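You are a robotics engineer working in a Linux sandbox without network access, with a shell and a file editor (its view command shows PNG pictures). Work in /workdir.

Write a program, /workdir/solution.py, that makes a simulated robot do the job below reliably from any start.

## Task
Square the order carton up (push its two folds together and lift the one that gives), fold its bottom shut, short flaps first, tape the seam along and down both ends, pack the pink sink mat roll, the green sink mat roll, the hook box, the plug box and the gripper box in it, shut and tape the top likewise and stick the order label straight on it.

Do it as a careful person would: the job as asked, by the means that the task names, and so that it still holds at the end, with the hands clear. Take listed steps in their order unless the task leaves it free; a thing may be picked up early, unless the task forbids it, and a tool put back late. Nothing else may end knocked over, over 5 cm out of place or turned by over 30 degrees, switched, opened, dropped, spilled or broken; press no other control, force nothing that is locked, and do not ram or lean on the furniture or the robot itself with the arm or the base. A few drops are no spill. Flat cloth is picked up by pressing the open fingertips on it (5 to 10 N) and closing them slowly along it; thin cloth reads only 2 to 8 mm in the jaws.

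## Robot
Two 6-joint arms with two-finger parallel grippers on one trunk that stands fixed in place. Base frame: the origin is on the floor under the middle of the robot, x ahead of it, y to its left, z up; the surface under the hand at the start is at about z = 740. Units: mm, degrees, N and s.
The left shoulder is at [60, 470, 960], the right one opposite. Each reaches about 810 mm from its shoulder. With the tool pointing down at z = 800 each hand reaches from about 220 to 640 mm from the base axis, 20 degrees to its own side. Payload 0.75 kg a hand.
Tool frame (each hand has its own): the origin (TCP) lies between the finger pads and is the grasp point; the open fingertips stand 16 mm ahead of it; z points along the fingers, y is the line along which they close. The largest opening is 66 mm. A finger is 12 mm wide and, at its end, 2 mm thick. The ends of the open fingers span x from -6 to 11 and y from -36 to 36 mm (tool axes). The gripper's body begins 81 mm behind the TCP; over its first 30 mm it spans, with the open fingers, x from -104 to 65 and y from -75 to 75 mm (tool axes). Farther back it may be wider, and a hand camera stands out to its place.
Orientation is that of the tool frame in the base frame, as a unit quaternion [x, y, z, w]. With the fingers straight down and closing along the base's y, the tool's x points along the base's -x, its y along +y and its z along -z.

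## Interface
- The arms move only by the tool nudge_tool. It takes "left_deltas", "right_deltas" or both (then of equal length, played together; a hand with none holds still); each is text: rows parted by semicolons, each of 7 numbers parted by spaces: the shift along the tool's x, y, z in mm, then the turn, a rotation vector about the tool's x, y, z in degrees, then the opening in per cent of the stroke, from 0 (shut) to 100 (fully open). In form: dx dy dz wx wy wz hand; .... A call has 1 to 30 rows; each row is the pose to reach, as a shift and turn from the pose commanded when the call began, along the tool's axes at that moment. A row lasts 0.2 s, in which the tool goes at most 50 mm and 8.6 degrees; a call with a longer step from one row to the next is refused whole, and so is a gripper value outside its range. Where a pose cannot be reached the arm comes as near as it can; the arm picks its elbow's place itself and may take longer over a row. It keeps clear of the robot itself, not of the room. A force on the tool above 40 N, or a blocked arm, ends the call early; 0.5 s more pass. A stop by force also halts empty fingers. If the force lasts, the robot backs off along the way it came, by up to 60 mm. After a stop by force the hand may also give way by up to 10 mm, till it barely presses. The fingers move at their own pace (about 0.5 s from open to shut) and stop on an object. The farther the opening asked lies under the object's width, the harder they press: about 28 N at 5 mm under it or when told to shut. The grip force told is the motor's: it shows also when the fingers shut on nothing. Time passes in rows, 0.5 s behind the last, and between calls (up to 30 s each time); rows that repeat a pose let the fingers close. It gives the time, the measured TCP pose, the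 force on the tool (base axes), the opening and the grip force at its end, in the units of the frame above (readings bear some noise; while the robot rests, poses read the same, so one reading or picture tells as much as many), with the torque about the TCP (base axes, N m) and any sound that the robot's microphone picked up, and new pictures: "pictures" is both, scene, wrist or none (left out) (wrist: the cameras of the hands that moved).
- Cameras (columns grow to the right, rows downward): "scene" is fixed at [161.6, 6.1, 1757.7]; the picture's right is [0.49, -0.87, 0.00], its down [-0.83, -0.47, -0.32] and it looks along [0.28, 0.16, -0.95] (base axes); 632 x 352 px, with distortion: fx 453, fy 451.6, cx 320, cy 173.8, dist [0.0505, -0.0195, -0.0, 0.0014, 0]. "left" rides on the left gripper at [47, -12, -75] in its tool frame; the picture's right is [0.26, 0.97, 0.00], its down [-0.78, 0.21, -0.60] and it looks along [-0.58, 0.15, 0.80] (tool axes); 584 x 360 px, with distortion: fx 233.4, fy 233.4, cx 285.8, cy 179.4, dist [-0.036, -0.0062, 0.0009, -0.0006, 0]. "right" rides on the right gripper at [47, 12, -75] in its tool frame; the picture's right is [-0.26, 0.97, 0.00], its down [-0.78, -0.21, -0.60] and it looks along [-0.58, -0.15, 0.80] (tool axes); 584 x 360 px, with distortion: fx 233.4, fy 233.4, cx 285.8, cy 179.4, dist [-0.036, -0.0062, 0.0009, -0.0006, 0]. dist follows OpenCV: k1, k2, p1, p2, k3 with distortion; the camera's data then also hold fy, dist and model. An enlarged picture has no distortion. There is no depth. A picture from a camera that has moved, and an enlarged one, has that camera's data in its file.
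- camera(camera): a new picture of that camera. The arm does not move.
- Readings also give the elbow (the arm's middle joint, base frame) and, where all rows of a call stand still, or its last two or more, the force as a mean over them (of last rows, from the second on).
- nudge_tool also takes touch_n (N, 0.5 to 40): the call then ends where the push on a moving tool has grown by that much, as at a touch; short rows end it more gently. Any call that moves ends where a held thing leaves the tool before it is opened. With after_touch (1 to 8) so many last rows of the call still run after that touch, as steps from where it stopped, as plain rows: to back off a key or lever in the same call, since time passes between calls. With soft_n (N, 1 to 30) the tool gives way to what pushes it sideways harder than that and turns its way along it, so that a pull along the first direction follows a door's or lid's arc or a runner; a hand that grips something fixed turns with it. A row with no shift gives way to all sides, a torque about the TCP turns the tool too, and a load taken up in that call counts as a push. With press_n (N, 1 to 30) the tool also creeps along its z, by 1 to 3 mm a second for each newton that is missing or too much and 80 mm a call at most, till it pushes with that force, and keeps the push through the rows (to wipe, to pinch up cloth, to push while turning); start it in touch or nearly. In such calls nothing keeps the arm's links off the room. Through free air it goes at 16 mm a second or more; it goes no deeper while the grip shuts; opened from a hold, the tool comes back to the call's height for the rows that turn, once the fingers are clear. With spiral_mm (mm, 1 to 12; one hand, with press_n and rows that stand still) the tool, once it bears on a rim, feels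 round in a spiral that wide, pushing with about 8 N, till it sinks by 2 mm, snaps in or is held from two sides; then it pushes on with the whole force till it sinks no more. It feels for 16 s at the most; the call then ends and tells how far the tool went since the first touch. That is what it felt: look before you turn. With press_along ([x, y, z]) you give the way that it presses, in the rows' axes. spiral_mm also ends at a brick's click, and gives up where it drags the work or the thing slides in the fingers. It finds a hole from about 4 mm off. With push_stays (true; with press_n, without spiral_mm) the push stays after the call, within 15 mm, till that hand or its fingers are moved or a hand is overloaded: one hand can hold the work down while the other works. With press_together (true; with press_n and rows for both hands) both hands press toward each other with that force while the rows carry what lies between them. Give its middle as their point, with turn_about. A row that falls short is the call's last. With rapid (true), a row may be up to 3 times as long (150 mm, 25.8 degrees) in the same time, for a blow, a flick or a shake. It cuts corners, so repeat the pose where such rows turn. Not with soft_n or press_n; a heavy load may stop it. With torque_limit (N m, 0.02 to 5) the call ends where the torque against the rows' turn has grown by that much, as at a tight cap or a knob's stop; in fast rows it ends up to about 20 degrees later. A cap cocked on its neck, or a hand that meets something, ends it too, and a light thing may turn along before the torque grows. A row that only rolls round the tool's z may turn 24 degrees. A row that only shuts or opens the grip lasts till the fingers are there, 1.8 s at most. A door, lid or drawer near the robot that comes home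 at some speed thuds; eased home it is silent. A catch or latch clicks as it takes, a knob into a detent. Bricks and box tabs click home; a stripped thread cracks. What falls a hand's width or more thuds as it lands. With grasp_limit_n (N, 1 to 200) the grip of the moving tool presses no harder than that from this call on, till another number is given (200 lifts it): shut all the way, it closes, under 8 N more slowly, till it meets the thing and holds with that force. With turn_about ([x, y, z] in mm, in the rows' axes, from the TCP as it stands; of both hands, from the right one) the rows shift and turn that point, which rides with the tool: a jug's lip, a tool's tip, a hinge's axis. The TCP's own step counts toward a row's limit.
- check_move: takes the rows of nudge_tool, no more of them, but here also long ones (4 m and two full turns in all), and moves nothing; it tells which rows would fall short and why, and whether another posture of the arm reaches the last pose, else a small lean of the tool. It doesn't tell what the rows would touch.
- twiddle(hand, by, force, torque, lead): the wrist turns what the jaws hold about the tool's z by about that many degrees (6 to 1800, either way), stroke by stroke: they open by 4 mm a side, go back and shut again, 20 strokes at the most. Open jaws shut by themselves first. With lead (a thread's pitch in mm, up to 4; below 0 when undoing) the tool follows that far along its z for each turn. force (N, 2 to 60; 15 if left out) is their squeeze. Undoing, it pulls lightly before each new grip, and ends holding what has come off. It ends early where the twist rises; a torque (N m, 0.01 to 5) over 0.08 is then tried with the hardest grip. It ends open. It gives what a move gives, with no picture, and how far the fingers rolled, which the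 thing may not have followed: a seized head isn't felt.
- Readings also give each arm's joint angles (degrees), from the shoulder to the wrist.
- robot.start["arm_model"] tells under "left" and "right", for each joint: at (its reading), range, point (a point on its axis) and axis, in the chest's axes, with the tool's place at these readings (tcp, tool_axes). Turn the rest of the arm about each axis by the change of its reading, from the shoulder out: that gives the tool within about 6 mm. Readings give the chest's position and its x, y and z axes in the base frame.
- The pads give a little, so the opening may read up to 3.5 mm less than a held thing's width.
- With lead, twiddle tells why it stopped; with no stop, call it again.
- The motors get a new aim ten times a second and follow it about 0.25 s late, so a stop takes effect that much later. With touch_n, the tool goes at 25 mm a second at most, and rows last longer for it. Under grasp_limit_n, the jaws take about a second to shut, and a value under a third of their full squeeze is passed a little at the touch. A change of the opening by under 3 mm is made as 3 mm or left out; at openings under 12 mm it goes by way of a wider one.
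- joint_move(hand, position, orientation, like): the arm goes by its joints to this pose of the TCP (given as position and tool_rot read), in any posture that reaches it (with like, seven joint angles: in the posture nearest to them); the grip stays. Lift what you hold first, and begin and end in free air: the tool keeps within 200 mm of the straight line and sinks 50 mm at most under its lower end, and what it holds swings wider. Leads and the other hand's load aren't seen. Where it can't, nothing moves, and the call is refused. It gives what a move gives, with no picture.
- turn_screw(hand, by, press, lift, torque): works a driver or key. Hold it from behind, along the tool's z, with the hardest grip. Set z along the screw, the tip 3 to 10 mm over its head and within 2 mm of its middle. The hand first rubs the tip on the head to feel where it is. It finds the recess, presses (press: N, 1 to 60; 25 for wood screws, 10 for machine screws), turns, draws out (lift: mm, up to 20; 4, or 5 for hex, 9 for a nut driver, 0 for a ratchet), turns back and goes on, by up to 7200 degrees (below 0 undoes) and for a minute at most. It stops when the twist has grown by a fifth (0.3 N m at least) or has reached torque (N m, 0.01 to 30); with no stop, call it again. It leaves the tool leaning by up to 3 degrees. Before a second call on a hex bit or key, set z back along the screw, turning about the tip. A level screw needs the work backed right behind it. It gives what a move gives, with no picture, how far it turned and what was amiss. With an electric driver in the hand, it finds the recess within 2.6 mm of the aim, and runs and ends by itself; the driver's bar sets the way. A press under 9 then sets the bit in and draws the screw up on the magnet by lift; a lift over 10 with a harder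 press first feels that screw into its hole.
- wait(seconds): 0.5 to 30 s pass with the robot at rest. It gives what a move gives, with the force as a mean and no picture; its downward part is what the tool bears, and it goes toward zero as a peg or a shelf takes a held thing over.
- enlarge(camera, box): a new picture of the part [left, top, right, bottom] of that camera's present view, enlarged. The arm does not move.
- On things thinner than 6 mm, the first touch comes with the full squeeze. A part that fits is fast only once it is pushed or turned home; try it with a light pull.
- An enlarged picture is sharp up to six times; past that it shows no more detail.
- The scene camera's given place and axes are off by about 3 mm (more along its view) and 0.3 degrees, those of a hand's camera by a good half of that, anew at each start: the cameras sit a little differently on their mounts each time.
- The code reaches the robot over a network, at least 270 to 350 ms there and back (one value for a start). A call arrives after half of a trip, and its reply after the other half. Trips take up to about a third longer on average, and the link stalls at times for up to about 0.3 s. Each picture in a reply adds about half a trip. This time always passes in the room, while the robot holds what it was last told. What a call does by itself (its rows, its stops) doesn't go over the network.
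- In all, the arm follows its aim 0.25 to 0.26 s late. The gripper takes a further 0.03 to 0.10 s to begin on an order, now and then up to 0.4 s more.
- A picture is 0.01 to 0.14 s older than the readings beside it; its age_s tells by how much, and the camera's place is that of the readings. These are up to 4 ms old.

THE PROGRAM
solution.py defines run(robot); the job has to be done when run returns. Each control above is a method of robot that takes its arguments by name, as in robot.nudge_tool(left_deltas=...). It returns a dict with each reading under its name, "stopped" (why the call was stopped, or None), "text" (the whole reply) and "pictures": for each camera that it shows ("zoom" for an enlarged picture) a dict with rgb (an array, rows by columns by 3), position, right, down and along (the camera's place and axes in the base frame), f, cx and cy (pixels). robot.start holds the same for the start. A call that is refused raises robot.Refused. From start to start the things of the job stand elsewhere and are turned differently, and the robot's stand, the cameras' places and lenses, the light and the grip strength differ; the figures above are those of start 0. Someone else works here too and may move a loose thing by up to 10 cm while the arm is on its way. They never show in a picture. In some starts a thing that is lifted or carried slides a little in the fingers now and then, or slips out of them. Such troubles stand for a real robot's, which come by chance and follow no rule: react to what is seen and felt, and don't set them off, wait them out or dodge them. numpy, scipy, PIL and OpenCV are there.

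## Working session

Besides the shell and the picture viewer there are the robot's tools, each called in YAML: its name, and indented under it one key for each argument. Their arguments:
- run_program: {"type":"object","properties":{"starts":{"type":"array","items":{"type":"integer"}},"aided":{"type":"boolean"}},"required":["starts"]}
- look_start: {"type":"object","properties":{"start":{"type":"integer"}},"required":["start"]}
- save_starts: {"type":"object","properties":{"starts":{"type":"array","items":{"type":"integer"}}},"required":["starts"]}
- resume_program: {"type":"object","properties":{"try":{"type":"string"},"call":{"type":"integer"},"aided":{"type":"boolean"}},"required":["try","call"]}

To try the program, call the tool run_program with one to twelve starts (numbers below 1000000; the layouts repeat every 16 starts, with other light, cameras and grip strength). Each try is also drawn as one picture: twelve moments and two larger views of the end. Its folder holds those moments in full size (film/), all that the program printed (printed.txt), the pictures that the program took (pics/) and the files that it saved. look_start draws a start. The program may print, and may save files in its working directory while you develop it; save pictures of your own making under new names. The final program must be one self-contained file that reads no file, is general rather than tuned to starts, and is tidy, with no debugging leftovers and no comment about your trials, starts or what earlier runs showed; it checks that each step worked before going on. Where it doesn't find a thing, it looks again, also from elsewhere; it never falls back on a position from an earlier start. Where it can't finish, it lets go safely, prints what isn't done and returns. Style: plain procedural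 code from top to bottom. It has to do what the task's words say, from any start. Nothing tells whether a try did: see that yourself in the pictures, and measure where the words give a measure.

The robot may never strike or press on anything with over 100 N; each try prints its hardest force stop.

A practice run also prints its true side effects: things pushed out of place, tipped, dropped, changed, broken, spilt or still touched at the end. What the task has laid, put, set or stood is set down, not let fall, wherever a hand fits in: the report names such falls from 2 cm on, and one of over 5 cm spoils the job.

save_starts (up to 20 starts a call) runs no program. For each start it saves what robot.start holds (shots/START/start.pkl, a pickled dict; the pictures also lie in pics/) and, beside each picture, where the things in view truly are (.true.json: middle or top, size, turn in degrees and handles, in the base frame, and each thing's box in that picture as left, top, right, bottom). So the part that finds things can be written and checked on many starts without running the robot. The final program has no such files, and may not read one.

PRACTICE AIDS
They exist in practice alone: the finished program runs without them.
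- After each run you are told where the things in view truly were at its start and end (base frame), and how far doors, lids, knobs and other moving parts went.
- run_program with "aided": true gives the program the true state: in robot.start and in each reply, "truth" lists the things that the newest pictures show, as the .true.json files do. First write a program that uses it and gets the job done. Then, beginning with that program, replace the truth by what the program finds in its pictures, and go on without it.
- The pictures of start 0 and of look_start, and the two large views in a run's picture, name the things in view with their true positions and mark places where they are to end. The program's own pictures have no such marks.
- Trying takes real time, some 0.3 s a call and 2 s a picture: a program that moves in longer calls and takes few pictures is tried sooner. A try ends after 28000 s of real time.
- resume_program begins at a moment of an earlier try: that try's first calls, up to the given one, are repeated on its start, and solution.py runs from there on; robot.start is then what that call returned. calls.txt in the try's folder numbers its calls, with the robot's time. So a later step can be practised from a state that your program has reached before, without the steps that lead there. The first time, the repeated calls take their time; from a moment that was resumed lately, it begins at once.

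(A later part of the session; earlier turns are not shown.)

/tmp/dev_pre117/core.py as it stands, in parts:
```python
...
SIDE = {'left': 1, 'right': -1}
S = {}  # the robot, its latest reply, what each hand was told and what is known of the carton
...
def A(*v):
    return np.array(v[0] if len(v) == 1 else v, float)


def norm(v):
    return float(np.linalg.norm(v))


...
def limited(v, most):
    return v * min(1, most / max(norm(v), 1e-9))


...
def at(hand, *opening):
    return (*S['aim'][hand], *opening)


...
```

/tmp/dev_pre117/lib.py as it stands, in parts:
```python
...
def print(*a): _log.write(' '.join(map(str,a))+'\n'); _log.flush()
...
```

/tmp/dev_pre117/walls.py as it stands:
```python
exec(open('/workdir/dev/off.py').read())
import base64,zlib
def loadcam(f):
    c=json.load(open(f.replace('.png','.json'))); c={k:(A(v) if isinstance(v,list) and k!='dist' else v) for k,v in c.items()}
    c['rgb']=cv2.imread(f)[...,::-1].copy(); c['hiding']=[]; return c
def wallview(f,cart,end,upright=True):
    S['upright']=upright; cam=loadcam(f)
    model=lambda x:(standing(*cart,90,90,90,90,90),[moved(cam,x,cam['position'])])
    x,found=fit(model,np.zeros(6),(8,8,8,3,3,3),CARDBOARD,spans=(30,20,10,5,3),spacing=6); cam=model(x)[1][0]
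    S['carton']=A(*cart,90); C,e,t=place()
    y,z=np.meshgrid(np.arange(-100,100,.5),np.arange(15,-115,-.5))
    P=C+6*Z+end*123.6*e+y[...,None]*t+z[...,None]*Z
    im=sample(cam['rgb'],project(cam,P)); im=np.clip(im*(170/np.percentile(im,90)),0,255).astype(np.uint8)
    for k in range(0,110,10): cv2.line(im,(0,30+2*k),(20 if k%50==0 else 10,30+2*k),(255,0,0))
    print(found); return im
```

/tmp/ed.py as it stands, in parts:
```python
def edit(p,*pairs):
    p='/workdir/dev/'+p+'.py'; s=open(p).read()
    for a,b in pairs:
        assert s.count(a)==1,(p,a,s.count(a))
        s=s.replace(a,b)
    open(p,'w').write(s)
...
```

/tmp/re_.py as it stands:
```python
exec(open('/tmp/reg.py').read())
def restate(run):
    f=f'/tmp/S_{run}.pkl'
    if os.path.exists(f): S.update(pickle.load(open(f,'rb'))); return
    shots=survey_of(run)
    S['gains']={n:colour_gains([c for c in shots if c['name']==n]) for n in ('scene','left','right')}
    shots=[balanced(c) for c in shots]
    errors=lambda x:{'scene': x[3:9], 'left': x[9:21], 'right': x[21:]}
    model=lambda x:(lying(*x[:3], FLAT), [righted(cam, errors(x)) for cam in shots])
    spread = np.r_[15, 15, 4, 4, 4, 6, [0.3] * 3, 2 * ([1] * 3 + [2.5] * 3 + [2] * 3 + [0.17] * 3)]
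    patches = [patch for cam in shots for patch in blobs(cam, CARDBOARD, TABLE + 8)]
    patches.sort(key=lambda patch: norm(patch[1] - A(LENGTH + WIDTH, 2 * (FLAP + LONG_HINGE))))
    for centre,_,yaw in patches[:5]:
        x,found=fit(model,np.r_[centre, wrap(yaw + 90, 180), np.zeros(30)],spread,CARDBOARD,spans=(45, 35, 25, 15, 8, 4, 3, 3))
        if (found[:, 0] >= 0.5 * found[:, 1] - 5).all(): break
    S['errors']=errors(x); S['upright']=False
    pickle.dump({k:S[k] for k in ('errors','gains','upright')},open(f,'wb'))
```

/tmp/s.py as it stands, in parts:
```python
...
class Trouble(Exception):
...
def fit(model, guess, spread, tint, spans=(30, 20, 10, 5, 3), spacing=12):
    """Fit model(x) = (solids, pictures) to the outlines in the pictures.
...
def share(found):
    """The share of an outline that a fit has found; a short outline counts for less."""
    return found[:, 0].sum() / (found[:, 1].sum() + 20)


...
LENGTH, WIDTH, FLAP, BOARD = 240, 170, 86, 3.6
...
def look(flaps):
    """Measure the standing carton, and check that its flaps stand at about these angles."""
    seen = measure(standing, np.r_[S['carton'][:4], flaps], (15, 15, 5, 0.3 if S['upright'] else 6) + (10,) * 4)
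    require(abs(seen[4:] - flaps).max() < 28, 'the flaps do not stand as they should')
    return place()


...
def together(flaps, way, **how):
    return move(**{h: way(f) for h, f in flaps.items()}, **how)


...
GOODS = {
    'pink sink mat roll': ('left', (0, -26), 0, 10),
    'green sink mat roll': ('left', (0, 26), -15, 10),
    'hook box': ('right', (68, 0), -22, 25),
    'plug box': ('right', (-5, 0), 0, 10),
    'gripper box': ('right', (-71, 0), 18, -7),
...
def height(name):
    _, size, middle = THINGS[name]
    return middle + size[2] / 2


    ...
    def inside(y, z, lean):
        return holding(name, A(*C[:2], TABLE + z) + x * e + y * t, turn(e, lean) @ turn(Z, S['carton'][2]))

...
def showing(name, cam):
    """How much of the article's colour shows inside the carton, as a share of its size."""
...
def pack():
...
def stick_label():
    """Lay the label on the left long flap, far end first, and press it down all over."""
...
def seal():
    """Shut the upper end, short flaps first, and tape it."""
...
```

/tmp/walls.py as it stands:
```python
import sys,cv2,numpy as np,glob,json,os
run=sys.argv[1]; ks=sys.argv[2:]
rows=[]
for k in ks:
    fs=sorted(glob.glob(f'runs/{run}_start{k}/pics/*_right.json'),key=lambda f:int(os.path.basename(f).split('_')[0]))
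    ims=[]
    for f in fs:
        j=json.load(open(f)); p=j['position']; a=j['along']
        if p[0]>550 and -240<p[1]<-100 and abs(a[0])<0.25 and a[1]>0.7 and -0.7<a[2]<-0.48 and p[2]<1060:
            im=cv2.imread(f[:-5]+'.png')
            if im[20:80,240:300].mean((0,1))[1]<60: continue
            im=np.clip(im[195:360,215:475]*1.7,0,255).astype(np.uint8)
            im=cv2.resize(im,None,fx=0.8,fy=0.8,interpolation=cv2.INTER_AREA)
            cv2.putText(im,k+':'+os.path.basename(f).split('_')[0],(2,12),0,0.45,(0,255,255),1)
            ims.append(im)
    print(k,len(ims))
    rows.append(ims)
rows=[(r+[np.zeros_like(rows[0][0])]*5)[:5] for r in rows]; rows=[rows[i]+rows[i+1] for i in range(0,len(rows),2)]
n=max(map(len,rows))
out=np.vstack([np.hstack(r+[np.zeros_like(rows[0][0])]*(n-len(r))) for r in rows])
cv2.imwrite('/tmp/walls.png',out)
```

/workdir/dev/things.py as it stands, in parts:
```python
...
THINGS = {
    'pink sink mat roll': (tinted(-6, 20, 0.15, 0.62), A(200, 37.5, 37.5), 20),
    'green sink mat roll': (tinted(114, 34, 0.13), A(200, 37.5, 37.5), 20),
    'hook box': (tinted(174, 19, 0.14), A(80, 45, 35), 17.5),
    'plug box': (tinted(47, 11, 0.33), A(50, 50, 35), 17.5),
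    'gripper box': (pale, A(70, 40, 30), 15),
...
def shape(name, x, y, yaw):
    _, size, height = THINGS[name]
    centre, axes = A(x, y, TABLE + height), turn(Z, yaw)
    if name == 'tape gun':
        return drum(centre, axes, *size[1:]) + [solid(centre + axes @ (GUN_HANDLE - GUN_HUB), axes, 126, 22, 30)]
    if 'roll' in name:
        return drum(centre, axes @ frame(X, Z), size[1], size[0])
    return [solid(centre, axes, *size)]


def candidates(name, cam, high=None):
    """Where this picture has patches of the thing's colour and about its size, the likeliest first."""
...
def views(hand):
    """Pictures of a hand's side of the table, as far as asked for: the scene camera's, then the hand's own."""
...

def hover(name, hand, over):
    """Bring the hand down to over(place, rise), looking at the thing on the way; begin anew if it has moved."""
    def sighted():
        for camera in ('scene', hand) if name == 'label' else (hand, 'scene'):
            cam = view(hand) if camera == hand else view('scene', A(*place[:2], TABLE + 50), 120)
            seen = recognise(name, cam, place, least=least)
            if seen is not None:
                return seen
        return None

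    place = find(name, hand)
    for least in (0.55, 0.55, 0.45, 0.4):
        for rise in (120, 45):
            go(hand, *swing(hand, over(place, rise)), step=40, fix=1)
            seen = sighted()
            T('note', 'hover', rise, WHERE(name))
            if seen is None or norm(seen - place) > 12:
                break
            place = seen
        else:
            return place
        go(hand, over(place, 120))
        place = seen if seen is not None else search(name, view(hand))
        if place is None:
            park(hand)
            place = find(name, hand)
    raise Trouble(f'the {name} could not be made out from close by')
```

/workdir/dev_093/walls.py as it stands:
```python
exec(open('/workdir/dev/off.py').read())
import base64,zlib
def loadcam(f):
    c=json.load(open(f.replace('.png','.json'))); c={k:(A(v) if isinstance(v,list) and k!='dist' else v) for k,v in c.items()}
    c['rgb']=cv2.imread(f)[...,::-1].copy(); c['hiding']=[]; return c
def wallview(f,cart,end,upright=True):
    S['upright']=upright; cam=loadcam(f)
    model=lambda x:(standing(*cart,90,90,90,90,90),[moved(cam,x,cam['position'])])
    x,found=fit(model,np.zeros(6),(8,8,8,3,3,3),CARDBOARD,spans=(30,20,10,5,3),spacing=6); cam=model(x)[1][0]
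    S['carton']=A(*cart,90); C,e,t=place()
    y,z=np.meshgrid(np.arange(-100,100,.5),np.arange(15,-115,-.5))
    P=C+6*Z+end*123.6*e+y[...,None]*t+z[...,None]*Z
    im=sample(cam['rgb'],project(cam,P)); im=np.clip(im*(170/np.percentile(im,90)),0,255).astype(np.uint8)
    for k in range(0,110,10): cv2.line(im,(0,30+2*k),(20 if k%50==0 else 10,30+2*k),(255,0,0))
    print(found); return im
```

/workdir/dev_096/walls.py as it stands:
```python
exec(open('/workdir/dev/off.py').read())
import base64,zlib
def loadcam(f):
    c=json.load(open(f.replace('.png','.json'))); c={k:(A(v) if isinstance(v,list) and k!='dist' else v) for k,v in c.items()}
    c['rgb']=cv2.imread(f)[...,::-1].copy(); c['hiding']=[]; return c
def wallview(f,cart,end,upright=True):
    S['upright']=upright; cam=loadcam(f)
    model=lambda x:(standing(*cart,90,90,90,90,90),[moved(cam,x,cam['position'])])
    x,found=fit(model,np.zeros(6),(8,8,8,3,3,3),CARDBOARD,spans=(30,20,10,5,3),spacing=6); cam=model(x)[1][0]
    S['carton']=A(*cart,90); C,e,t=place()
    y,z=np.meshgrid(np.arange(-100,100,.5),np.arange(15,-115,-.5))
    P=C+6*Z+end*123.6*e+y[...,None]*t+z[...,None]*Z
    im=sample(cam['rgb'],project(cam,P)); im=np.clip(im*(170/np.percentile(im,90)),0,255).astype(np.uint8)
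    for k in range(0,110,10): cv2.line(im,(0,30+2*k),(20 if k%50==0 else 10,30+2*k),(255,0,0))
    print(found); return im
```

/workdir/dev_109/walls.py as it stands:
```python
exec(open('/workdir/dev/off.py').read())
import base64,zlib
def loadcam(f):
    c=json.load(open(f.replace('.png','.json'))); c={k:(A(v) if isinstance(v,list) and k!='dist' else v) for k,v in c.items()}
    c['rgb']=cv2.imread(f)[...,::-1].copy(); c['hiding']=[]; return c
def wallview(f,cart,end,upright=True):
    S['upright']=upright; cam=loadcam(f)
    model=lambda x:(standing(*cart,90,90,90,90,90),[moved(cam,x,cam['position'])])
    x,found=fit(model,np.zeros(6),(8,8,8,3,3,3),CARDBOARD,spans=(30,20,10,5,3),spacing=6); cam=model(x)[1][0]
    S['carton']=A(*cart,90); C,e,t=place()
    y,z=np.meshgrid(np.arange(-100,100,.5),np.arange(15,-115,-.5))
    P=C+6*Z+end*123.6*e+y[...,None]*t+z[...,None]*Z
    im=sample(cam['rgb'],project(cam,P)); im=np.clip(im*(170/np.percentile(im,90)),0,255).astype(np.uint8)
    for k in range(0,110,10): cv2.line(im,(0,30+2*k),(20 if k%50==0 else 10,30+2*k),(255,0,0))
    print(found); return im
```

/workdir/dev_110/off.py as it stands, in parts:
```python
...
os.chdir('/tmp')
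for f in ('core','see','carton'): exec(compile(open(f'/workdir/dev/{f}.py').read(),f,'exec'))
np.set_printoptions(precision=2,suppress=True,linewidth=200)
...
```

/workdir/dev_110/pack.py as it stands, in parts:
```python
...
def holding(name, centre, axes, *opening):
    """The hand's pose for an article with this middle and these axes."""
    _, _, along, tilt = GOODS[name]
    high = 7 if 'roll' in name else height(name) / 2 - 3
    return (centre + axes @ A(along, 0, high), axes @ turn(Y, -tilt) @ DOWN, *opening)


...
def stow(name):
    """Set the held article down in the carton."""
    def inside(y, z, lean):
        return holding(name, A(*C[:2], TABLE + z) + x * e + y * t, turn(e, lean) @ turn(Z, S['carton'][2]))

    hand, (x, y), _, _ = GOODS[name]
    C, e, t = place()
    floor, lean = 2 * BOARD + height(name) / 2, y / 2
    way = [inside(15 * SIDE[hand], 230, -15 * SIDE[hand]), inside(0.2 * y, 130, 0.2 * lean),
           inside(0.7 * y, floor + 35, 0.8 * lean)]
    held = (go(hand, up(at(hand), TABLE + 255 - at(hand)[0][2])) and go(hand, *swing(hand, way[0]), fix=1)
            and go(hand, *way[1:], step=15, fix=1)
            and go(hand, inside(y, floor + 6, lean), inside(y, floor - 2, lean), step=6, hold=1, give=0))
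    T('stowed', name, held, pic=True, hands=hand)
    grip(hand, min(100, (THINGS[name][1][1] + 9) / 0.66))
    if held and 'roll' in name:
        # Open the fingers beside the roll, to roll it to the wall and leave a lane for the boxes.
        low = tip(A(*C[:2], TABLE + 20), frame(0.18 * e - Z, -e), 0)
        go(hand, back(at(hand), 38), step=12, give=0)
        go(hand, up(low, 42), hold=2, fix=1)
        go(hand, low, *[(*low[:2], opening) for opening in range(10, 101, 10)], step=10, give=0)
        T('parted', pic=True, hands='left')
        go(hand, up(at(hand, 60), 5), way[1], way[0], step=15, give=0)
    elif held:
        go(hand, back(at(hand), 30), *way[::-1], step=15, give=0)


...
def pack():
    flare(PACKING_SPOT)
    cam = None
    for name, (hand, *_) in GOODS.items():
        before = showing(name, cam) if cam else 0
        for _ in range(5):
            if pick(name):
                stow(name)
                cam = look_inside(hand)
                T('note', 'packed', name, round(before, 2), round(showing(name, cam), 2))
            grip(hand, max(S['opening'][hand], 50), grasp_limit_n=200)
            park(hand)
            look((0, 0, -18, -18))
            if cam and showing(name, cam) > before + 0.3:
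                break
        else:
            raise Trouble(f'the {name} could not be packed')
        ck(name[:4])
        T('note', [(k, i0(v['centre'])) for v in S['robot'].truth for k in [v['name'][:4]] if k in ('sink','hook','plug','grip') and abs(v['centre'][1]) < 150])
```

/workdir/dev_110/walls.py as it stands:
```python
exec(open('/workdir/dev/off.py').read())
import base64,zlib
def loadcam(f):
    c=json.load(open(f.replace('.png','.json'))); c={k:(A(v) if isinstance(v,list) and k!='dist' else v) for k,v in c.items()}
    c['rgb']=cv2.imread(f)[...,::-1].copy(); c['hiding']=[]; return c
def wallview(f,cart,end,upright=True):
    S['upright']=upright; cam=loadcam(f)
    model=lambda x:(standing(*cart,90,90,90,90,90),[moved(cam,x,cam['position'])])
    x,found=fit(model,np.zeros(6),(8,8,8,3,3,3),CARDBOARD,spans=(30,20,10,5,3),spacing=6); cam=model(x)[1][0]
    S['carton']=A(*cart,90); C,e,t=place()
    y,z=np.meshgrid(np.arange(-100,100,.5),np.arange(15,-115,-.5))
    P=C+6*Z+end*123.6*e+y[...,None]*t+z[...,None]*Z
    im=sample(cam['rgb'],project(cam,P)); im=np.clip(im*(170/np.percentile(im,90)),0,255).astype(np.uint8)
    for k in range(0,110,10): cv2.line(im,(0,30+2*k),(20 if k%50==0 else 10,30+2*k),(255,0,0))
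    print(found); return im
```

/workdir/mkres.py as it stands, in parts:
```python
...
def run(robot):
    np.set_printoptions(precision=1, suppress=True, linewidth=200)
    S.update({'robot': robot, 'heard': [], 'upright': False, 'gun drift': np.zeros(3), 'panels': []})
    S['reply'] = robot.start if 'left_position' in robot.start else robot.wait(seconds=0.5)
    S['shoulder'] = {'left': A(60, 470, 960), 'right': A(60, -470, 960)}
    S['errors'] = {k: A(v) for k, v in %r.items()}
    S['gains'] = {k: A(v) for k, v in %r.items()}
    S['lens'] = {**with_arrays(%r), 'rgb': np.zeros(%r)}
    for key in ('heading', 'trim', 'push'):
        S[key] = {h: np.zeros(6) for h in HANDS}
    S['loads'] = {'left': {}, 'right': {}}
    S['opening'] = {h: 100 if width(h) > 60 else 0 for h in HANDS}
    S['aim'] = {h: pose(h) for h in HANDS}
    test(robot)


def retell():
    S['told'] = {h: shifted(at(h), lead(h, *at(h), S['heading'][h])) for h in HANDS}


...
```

View /tmp/m.png

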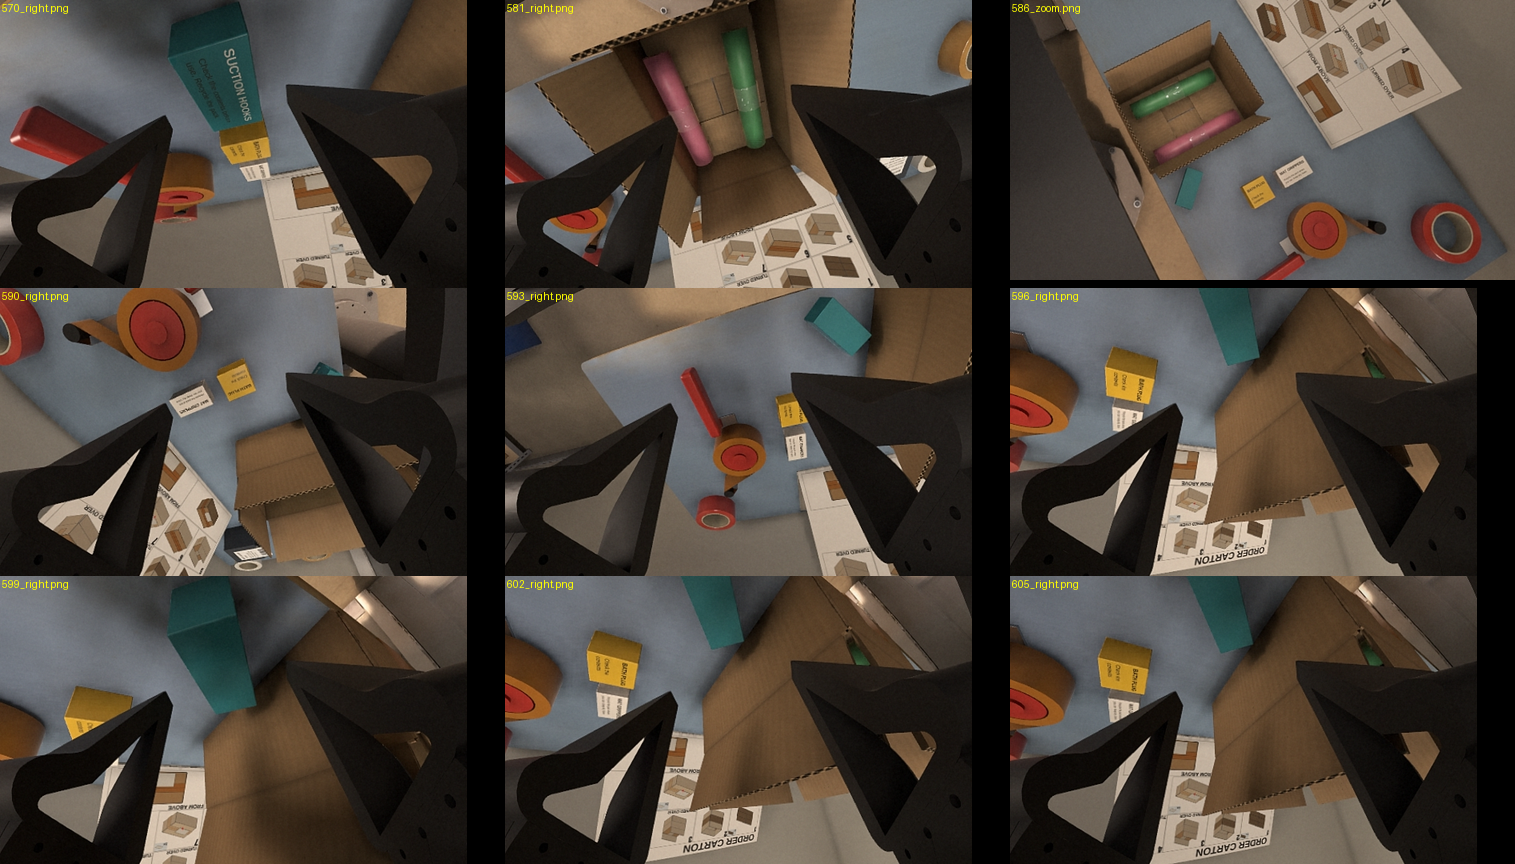

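```bash
cd /workdir && cp -r dev /tmp/dev_119 && grep -n "^def begin" -A22 dev/core.py; grep -n "^def tape()" -A40 dev/tape.py; sed -n 25,45p dev/open_up.py; grep -n "^def fit" -A45 dev/see.py; grep -n "^def share" -A4 dev/*.py | head; grep -n "^def look" -A32 dev/carton.py; cat /tmp/ed.py
```

```text
164:def begin(robot):
165-    S.update({'robot': robot, 'reply': robot.start, 'heard': [], 'upright': False, 'gun drift': np.zeros(3)})
166-    S['shoulder'] = {h: A(robot.start['chest position']) + A(robot.start['arm_model'][h]['point'][1]) for h in HANDS}
167-    S['errors'] = {'scene': np.zeros(6), 'left': np.zeros(12), 'right': np.zeros(12)}
168-    S['lens'] = robot.start['pictures']['scene']
169-    S['aim'] = {h: pose(h) for h in HANDS}
170-    S['told'] = {h: reading(h) for h in HANDS}
171-    S['opening'] = {h: 100 for h in HANDS}
172-    S['loads'] = {h: {} for h in HANDS}
173-    for key in ('heading', 'trim', 'push'):
174-        S[key] = {h: np.zeros(6) for h in HANDS}
175-
176-
177-def reachable(hand, p, R, near):
178-    """Joint angles for the pose, on from the ones given, that keep clear of the joints' stops."""
179-    q = near + wrap(arm(hand, p, R)[0] - near)
180-    return np.clip(q, (-170, -100, 12, -166, 0, -170), (170, 68.5, 174, 166, 123, 170))
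181-
182-
183-def strain(hand, p, R):
184-    """A measure of how awkward a pose is for the arm."""
185-    q = arm(hand, p, R)[0]
186-    over = A(q[1] - 64, abs(q[3]) - 70, 25 - q[4], abs(q[5]) - 155, reach(hand, p, R) - 580)
525:def tape():
526-    """Tape the seam and both ends in two overlapping strips; the left hand is holding the flaps down."""
527-    for depth in (52, 52, 52, 52, 34, 34, 34, 34):
528-        try:
529-            take_gun()
530-            tape_half()
531-        except Trouble:
532-            leave_gun()
533-            park('right')
534-            continue
535-        try:
536-            put_gun_back()
537-        except Trouble as trouble:
538-            print(f'The tape gun is not back in its place, as {trouble}.')
539-            park('right')
540-        near, far = taped(depth)
541-        if near and far:
542-            turn_carton(0)
543-            return
544-        _, e, _ = turn_carton(165 if far else -15)
545-        flat = tip(on_seam(15, 0, 0), frame(sin(30) * e - cos(30) * Z, -e), 100)
546-        go('left', *swing('left', up(flat, 60)), step=45)
547-        press_down(flat, 15)
548-    raise Trouble('the tape does not cover the seam and both ends')
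    """The outer fingertip on the flap's outside."""
    point = f['hinge'] + r * flap_way(f, angle) + off * flap_way(f, angle - 90)
    return tip(point + 0.33 * opening * flap_way(f, lean + 90), flap_axes(f, lean, tilted), opening)


def lay_out():
    """Slide the flat carton to where both folds are free for the fingers."""
    cam, sides = view('scene'), {1: [300], -1: [-240]}
    for name in list(THINGS)[:5]:
        for place in candidates(name, cam)[:1]:
            solids = shape(name, *place)
            for x, y, _ in placed(solids, *edge_points(solids, 10)[:2]):
                if abs(x - 445) < 140:
                    sides[np.sign(place[1])].append(y)
    goal = A(445, (min(sides[1]) + max(sides[-1])) / 2, 0)
    T('lay out', f1(goal), i0([min(sides[1]), max(sides[-1])]))

    def fingers(place, z):
        return {h: [tip(A(*place[:2], z) + turn(Z, place[2]) @ (side * 125 * Y), turn(X, -10 * side) @ DOWN, 0)]
                for h, side in SIDE.items()}

164:def fit(model, guess, spread, tint, spans=(30, 20, 10, 5, 3), spacing=12):
165-    """Fit model(x) = (solids, pictures) to the outlines in the pictures.
166-
167-    Gives x and, for each picture, how many outline points were found in place and how many should show.
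168-    """
169-    x, spread = A(guess), A(spread)
170-    solids, cams = model(x)
171-    points = edge_points(solids, spacing)
172-    images = [(cam['rgb'].astype(np.float32), tint(cam['rgb']).astype(np.float32)) for cam in cams]
173-    for span in spans:
174-        solids, cams = model(x)
175-        marks = []
176-        for cam, image in zip(cams, images):
177-            chosen, pixels, normal = outline(cam, solids, points)
178-            offset, clear = find_edges(*image, pixels, normal, span)
179-            marks.append((chosen[clear], (pixels + offset[:, None] * normal)[clear], normal[clear], len(chosen)))
180-
181-        def gaps(x):
182-            solids, cams = model(x)
183-            P = placed(solids, *points[:2])
184-            return [((project(cam, P[k]) - edge) * normal).sum(1) for cam, (k, edge, normal, _) in zip(cams, marks)]
185-
186-        r = np.concatenate(gaps(x))
187-        J = np.column_stack([(np.concatenate(gaps(x + 0.01 * d)) - r) / 0.01 for d in np.diag(spread)])
188-        step = np.zeros(len(x))
189-        for scale in np.geomspace(span, span / 5, 8):
190-            weight = 1 / (1 + ((r + J @ step) / scale) ** 2) ** 2 / (span / 2) ** 2
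191-            step = -np.linalg.solve(J.T * weight @ J + np.eye(len(x)), J.T * weight @ r + (x - guess) / spread)
192-        x = x + step * spread
193-    return x, A([((abs(g) < 2).sum(), m[3]) for g, m in zip(gaps(x), marks)])
194-
195-
196-def share(found):
197-    """The share of an outline that a fit has found; a short outline counts for less."""
198-    return found[:, 0].sum() / (found[:, 1].sum() + 20)
199-
200-
201-def tinted(hue, within, least, most=1.01, bright=0.1):
202-    """A test for pixels of about this hue whose saturation lies between two bounds."""
203-    def test(rgb):
204-        smooth = cv2.GaussianBlur(rgb.astype(np.float32) / 255, (0, 0), 0.6)
205-        h, s, v = cv2.split(cv2.cvtColor(smooth, cv2.COLOR_RGB2HSV))
206-        return (abs(wrap(h - hue)) <= within) & (s >= least) & (s < most) & (v > bright)
207-    return test
208-
209-
dev/see.py:196:def share(found):
dev/see.py-197-    """The share of an outline that a fit has found; a short outline counts for less."""
dev/see.py-198-    return found[:, 0].sum() / (found[:, 1].sum() + 20)
dev/see.py-199-
dev/see.py-200-
73:def look(flaps):
74-    """Measure the standing carton, and check that its flaps stand at about these angles."""
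75-    seen = measure(standing, np.r_[S['carton'][:4], flaps], (15, 15, 5, 0.3 if S['upright'] else 6) + (10,) * 4)
76-    require(abs(seen[4:] - flaps).max() < 28, 'the flaps do not stand as they should')
77-    return place()
78-
79-
80-def spot():
81-    """Where the carton stands to be shut: x, y and yaw."""
82-    return A(410, -10, -2) if S['upright'] else A(398, -10, 0)
def edit(p,*pairs):
    p='/workdir/dev/'+p+'.py'; s=open(p).read()
    for a,b in pairs:
        assert s.count(a)==1,(p,a,s.count(a))
        s=s.replace(a,b)
    open(p,'w').write(s)
def block(p,start,end,new):
    p='/workdir/dev/'+p+'.py'; s=open(p).read(); i=s.index(start); j=s.index(end,i+1) if end else len(s)
    open(p,'w').write(s[:i]+new+s[j:])
```

```bash
cd /workdir && sed -i 's/if im\[20:80,240:300\].mean((0,1))\[1\]<60: continue/if im[215:250,270:300].mean((0,1))[1]<0.5*im[215:250,270:300].mean((0,1))[2] or im[20:80,240:300].mean((0,1))[1]<60: continue/' /tmp/walls.py && python3 /tmp/walls.py 119 142 145 148 144
```

```text
142 4
145 5
148 4
144 4
```

View /tmp/walls.png

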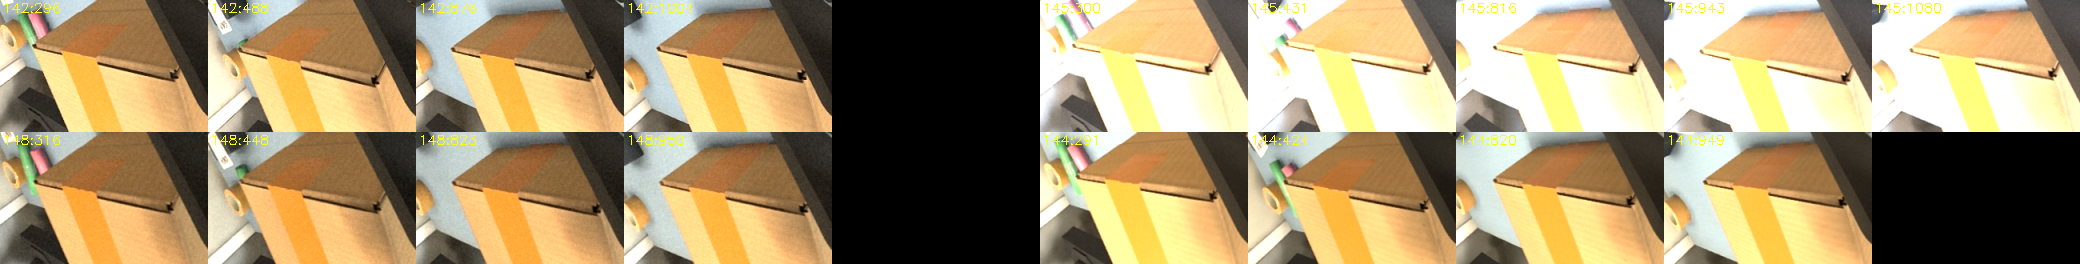

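```bash
cd /workdir && cat > /tmp/e2.py <<'EOF'
exec(open('/tmp/ed.py').read())
import re
for f in ('things','pack'):
    p=f'/workdir/dev/{f}.py'; s=open(p).read(); s=s.replace("THINGS[name]","S['things'][name]"); open(p,'w').write(s)
edit('core',("    S['lens'] = robot.start['pictures']['scene']\n","    S['lens'], S['things'] = robot.start['pictures']['scene'], dict(THINGS)\n"))
edit('things',("def hover(name, hand, over):",'''def see_tumbled(name, hand):
    """Take up on which of its faces a box lies, from all views together."""
    tint, size, _ = THINGS[name]
    cams, guesses, fits = [{**cam, 'hiding': cam['hiding'] + S['panels']} for cam in views(hand)], [], []
    for guess in (guess for cam in cams for guess in candidates(name, cam)[:2]):
        if all(norm(guess[:2] - other[:2]) > 15 for other in guesses):
            guesses.append(guess)
    for sides in np.unique(size[[[0, 1, 2], [0, 2, 1], [1, 2, 0]]], axis=0):
        S['things'][name] = tint, sides, sides[2] / 2
        fits += [(sides, fit(lambda x: (shape(name, *x), cams), guess + more * Z, (15, 15, 15), tint,
                             spans=(25, 15, 8, 4, 3), spacing=6)[1]) for guess in guesses for more in range(0, 180, 45)]
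    T('note', 'tumbled', name, [(i0(s), round(float(share(f)), 2), int(f[:, 0].sum())) for s, f in sorted(fits, key=lambda f: -share(f[1]))[:14]])
    sides = max(fits, key=lambda f: f[1][:, 0].sum() * share(f[1]) ** 3, default=[size])[0]
    S['things'][name] = tint, sides, sides[2] / 2


def hover(name, hand, over):'''))
edit('pack',("""    high = 7 if 'roll' in name else height(name) / 2 - 3
""","""    high = 7 if 'roll' in name else height(name) / 2 - 3
    along = limited(A(along), S['things'][name][1][0] / 2 - 12)
"""),
("""    floor, lean = 2 * BOARD + height(name) / 2, y / 2
    way = [inside(15 * SIDE[hand], 230, -15 * SIDE[hand]),""","""    floor, lean, tall = 2 * BOARD + height(name) / 2, y / 2, max(0, height(name) - 40)
    way = [inside(15 * SIDE[hand], 230 + tall / 2, -15 * SIDE[hand]),"""),
("TABLE + 255 - at(hand)[0][2]","TABLE + 255 + tall - at(hand)[0][2]"),
("""            if cam and showing(name, cam) > before + 0.3:
                break
""","""            if cam and showing(name, cam) > before + 0.3:
                break
            if 'box' in name:
                see_tumbled(name, hand)
"""))
EOF
python3 /tmp/e2.py; grep -n "^def limited" -A5 dev/core.py; grep -n "^def A" -A4 dev/*.py | head -6; grep -n "^def T" -A22 dev/*.py | head -40; grep -n "S\['things'\]" dev/*.py | cut -c1-150; cat dev/parts; ls /tmp/*.py | tr '\n' ' '
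```

```text
81:def limited(v, most):
82-    return v * min(1, most / max(norm(v), 1e-9))
83-
84-
85-# ---------------------------------------------------------------- the arms
86-
dev/core.py:25:def A(*v):
dev/core.py-26-    return np.array(v[0] if len(v) == 1 else v, float)
dev/core.py-27-
dev/core.py-28-
dev/core.py-29-def norm(v):
dev/aid.py:42:def T(tag,*more,pic=False,hands=HANDS):
dev/aid.py-43-    if tag in('calib','recognise','lay out','note'): return print(tag,*more)
dev/aid.py-44-    if pic: snap()
dev/aid.py-45-    s=' '.join(map(str,(tag,*more)))+f" t={S['reply'].get('time_s'):.0f}"
dev/aid.py-46-    for h in ([hands] if isinstance(hands,str) else hands):
dev/aid.py-47-        s+=f" |{h[0]} p{i0(pose(h)[0])} m{i0(miss(h))} u{i0(S['push'][h][:3])} F{i0(force(h))} w{width(h):.0f}"
dev/aid.py-48-    print(s,'|| '+told() if S['robot'].fresh else '')
dev/aid.py-49-_looks=[]
dev/aid.py-50-def LOOK(model,guess,spread,cams,x,found):
dev/aid.py-51-    print('  look',model.__name__,i0(guess),'->',f1(x[:4]),i0(x[4:]),i0(found),'||',told())
dev/aid.py-52-    _looks.append(dict(model=model.__name__,upright=S.get('upright'),guess=A(guess),spread=spread,x=x.copy(),truth=S['robot'].truth,cams=[{**c,'rgb':np.clip(c['rgb'],0,255).astype(np.uint8)} for c in cams]))
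dev/aid.py-53-    pickle.dump(_looks,open('looks.pkl','wb'))
dev/aid.py-54-def flaps(*a): pass
dev/aid.py:55:def TWIST(): return 'tz%.2f/%.2f q4=%d'%(rotvec(reading('right')[1].T@S['told']['right'][1])[2]/5,A(S['reply']['right_wrist_torque'])@reading('right')[1][:,2],S['reply']['right_joint angles'][4])
dev/aid.py-56-_guns=[]
dev/aid.py-57-def PEEK(): print('peek',GUN([view('scene',roller()+S['aim']['right'][1][:,0]*90,150),view('left'),view('right')]))
dev/aid.py-58-def GUN(cams=None):
dev/aid.py-59-    if cams: _guns.append(([{**c,'rgb':np.clip(c['rgb'],0,255).astype(np.uint8)} for c in cams],pose('right'),truth(),S['seat'].copy(),S['panels'])); pickle.dump(_guns,open('gun.pkl','wb'))
dev/aid.py-60-    g=truth().get('red tape gun'); p,R=pose('right')
dev/aid.py-61-    if not g: return 'nogun'
dev/aid.py-62-    return f"handle{f1(R.T@(A(g['handles'][0])-p))} centre{f1(R.T@(A(g['centre'])-p))}"
dev/aid.py-63-def WHERE(name):
dev/aid.py-64-    return [i0(t['centre']) for t in S['robot'].truth if t['name'][-8:]==name[-8:]]
dev/aid.py-65-def LB(): return [(i0(x['centre']),round(x['yaw']+90,1),x.get('tilt'),i0(x['foot_top_z'])) for x in S['robot'].truth if x['name']=='order label']
dev/aid.py-66-_walls=[]
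dev/aid.py-67-def WALL(cam,edge,t):
dev/aid.py-68-    y,z=np.meshgrid(np.arange(-70,70,.7),np.arange(10,-110,-.7))
dev/aid.py-69-    im=sample(cam['rgb'],project(cam,edge+y[...,None]*t+z[...,None]*Z)); im=np.clip(im*(170/np.percentile(im,90)),0,255).astype(np.uint8)
dev/aid.py-70-    for k in range(0,110,20): cv2.line(im,(0,int((10+k)/.7)),(10,int((10+k)/.7)),(255,0,0))
dev/aid.py-71-    _walls.append(im); cv2.imwrite('walls.png',np.hstack(_walls)[...,::-1])
dev/aid.py-72-def RL():
dev/aid.py-73-    Tt=truth(); g=Tt.get('red tape gun'); c=Tt.get('inside')
dev/aid.py-74-    if not g or not c: return ''
dev/aid.py-75-    yaw=wrap(c['yaw'],180); M=turn(Z,yaw); cen,h=A(g['centre']),A(g['handles'][0])
dev/aid.py-76-    R=pose('right')[1]; d=unit(cen-h); n=R@gun_in_hand(S['seat'])[1][:,2]; n=unit(n-(n@d)*d)
dev/aid.py-77-    u=turn(n,-np.degrees(np.arctan2(18,88.5)))@d; v=np.cross(n,u)
--
dev/dry.py:81:def T(*a,**k): pass
dev/dry.py-82-def ck(*a): pass
dev/dry.py-83-def snap(*a,**k): pass
dev/core.py:168:    S['lens'], S['things'] = robot.start['pictures']['scene'], dict(THINGS)
dev/pack.py:70:    _, size, middle = S['things'][name]
dev/pack.py:78:    along = limited(A(along), S['things'][name][1][0] / 2 - 12)
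dev/pack.py:84:    hand, size = GOODS[name][0], S['things'][name][1]
dev/pack.py:122:    grip(hand, min(100, (S['things'][name][1][1] + 9) / 0.66))
dev/pack.py:144:    tint, size, _ = S['things'][name]
dev/things.py:27:    _, size, height = S['things'][name]
dev/things.py:38:    tint, size, height = S['things'][name]
dev/things.py:52:    fits = [fit(lambda x: (shape(name, *x), [cam]), guess + A(0, 0, more), (15, 15, 15), S['things'][name][0],
dev/things.py:99:        S['things'][name] = tint, sides, sides[2] / 2
dev/things.py:104:    S['things'][name] = tint, sides, sides[2] / 2
core see carton calib things open_up close tape pack label main
/tmp/a.py /tmp/c2.py /tmp/c3.py /tmp/c4.py /tmp/cl.py /tmp/cl2.py /tmp/col.py /tmp/d.py /tmp/d10.py /tmp/d11.py /tmp/d12.py /tmp/d2.py /tmp/d3.py /tmp/d4.py /tmp/d5.py /tmp/d6.py /tmp/d7.py /tmp/d8.py /tmp/d9.py /tmp/e.py /tmp/e1.py /tmp/e2.py /tmp/ed.py /tmp/ends.py /tmp/final.py /tmp/g.py /tmp/g1.py /tmp/g120.py /tmp/g2.py /tmp/g3.py /tmp/g4.py /tmp/g5.py /tmp/g6.py /tmp/gr.py /tmp/gr2.py /tmp/hook.py /tmp/hook2.py /tmp/hook3.py /tmp/hook4.py /tmp/hook5.py /tmp/hook6.py /tmp/p1.py /tmp/p2.py /tmp/q1.py /tmp/q2.py /tmp/q3.py /tmp/r1.py /tmp/r2.py /tmp/r3.py /tmp/r4.py /tmp/re_.py /tmp/reg.py /tmp/rs.py /tmp/s.py /tmp/t1.py /tmp/t2.py /tmp/t3.py /tmp/t4.py /tmp/t5.py /tmp/t6.py /tmp/t7.py /tmp/t8.py /tmp/t9.py /tmp/tape_new.py /tmp/tape_try.py /tmp/tidy.py /tmp/v.py /tmp/v1.py /tmp/v2.py /tmp/walls.py /tmp/x.py 
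```

```bash
cd /workdir && cat > /tmp/e3.py <<'EOF'
exec(open('/tmp/ed.py').read())
edit('pack',("""    along = limited(A(along), S['things'][name][1][0] / 2 - 12)
    return (centre + axes @ A(along, 0, high),""","""    along = limited(along * X, S['things'][name][1][0] / 2 - 12)
    return (centre + axes @ (along + high * Z),"""))
EOF
python3 /tmp/e3.py; sed -i "s/'panels': \[\]})/'panels': [], 'things': dict(THINGS)})/" mkres.py; python3 mk.py /tmp/s.py; cat > /tmp/tb1.py <<'EOF'
def test(robot):
    global flare
    retell()
    S['upright'], S['carton'] = True, A(380, -4, 0, 90)
    look((0, 0, -18, -18))
    see_tumbled('hook box', 'right')
    print('lies', S['things']['hook box'][1:])
    flare0, flare = flare, lambda *a: None
    for name in list(GOODS)[:2]:
        del GOODS[name]
    try:
        pack()
        flare = flare0
        print('packed')
        seal()
        print('sealed')
        stick_label()
        print('labelled')
    except Trouble as trouble:
        print('Stopped', trouble)
EOF
python3 mkres.py 119_start151 /tmp/tb1.py
```

```text
undefined set()
unused top ['run'] []
2021 lines; 0 long
```

resume_program:
  try: "119_start151"
  call: 535
  aided: false

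```text
start 151: the program ran to its end; ended at 1835 s after 466 calls; force stops 0; side effects: none; picture: runs/120_start151/film.png
truly, at the start (base frame, mm): sink mat roll middle [410.0, 310.0, 760.0], turned 0.0 degrees; order carton inside top [395.0, 120.0, 828.0], turned -90.0 degrees; sink mat roll middle [363.0, 403.0, 760.0], turned -174.0 degrees; hook box middle [345.0, -230.0, 757.0], turned 0.0 degrees; plug box middle [440.0, -230.0, 757.0], turned 0.0 degrees; gripper box middle [530.0, -230.0, 755.0], turned 0.0 degrees; order label middle [620.0, 330.0, 815.0], turned -90.0 degrees; order carton back bottom flap middle [346.0, -50.0, 752.0], turned to 0.0 degrees (shut 90.0, open 0.0); order carton left bottom flap middle [350.0, 155.0, 749.0], turned to 0.0 degrees (shut 90.0, open 0.0); order carton back wall middle [440.0, -50.0, 752.0], turned to 178.0 degrees (shut 90.0, open 0.0); order carton left wall middle [440.0, 155.0, 749.0], turned to 2.0 degrees (shut 90.0, open 0.0); order carton front bottom flap middle [346.0, 120.0, 742.0], turned to 0.0 degrees (shut 90.0, open 0.0); order carton left top flap middle [530.0, 155.0, 749.0], turned to 0.0 degrees (shut 90.0, open 0.0); order carton back top flap middle [534.0, -50.0, 752.0], turned to 0.0 degrees (shut 90.0, open 0.0); order carton front top flap middle [534.0, 120.0, 742.0], turned to 0.0 degrees (shut 90.0, open 0.0); stock tape roll middle [430.0, 530.0, 764.0], turned -90.0 degrees
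truly, at the end (base frame, mm): order carton middle [402.0, 78.0, 792.0], turned 1.0 degrees; order label middle [407.0, 36.0, 845.0], turned -89.0 degrees; door lever middle [139.0, 672.0, 1021.0], turned to -0.0 degrees (shut 0.0, open 40.0); stock tape roll middle [430.0, 530.0, 764.0], turned -90.0 degrees
truly, parts that move: order carton back bottom flap turns from 90 (shut) to 0 (open) degrees: 0 at the start, -106 to 90.3 on the way, 90 at the end; order carton left bottom flap turns from 90 (shut) to 0 (open) degrees: 0 at the start, 0 to 125.2 on the way, 89.7 at the end; order carton back wall turns from 90 (shut) to 0 (open) degrees: 178 at the start, 45 to 178 on the way, 90.4 at the end; order carton left wall turns from 90 (shut) to 0 (open) degrees: 2 at the start, 2 to 135 on the way, 89.6 at the end; order carton front bottom flap turns from 90 (shut) to 0 (open) degrees: 0 at the start, -107.4 to 90.3 on the way, 90 at the end; order carton left top flap turns from 90 (shut) to 0 (open) degrees: 0 at the start, 0 to 122.3 on the way, 90 at the end; order carton back top flap turns from 90 (shut) to 0 (open) degrees: 0 at the start, -107.5 to 90.3 on the way, 90.2 at the end; order carton front top flap turns from 90 (shut) to 0 (open) degrees: 0 at the start, -107.3 to 90.3 on the way, 90.3 at the end
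lies (array([80., 35., 45.]), np.float64(22.5))
packed
sealed
labelled
```

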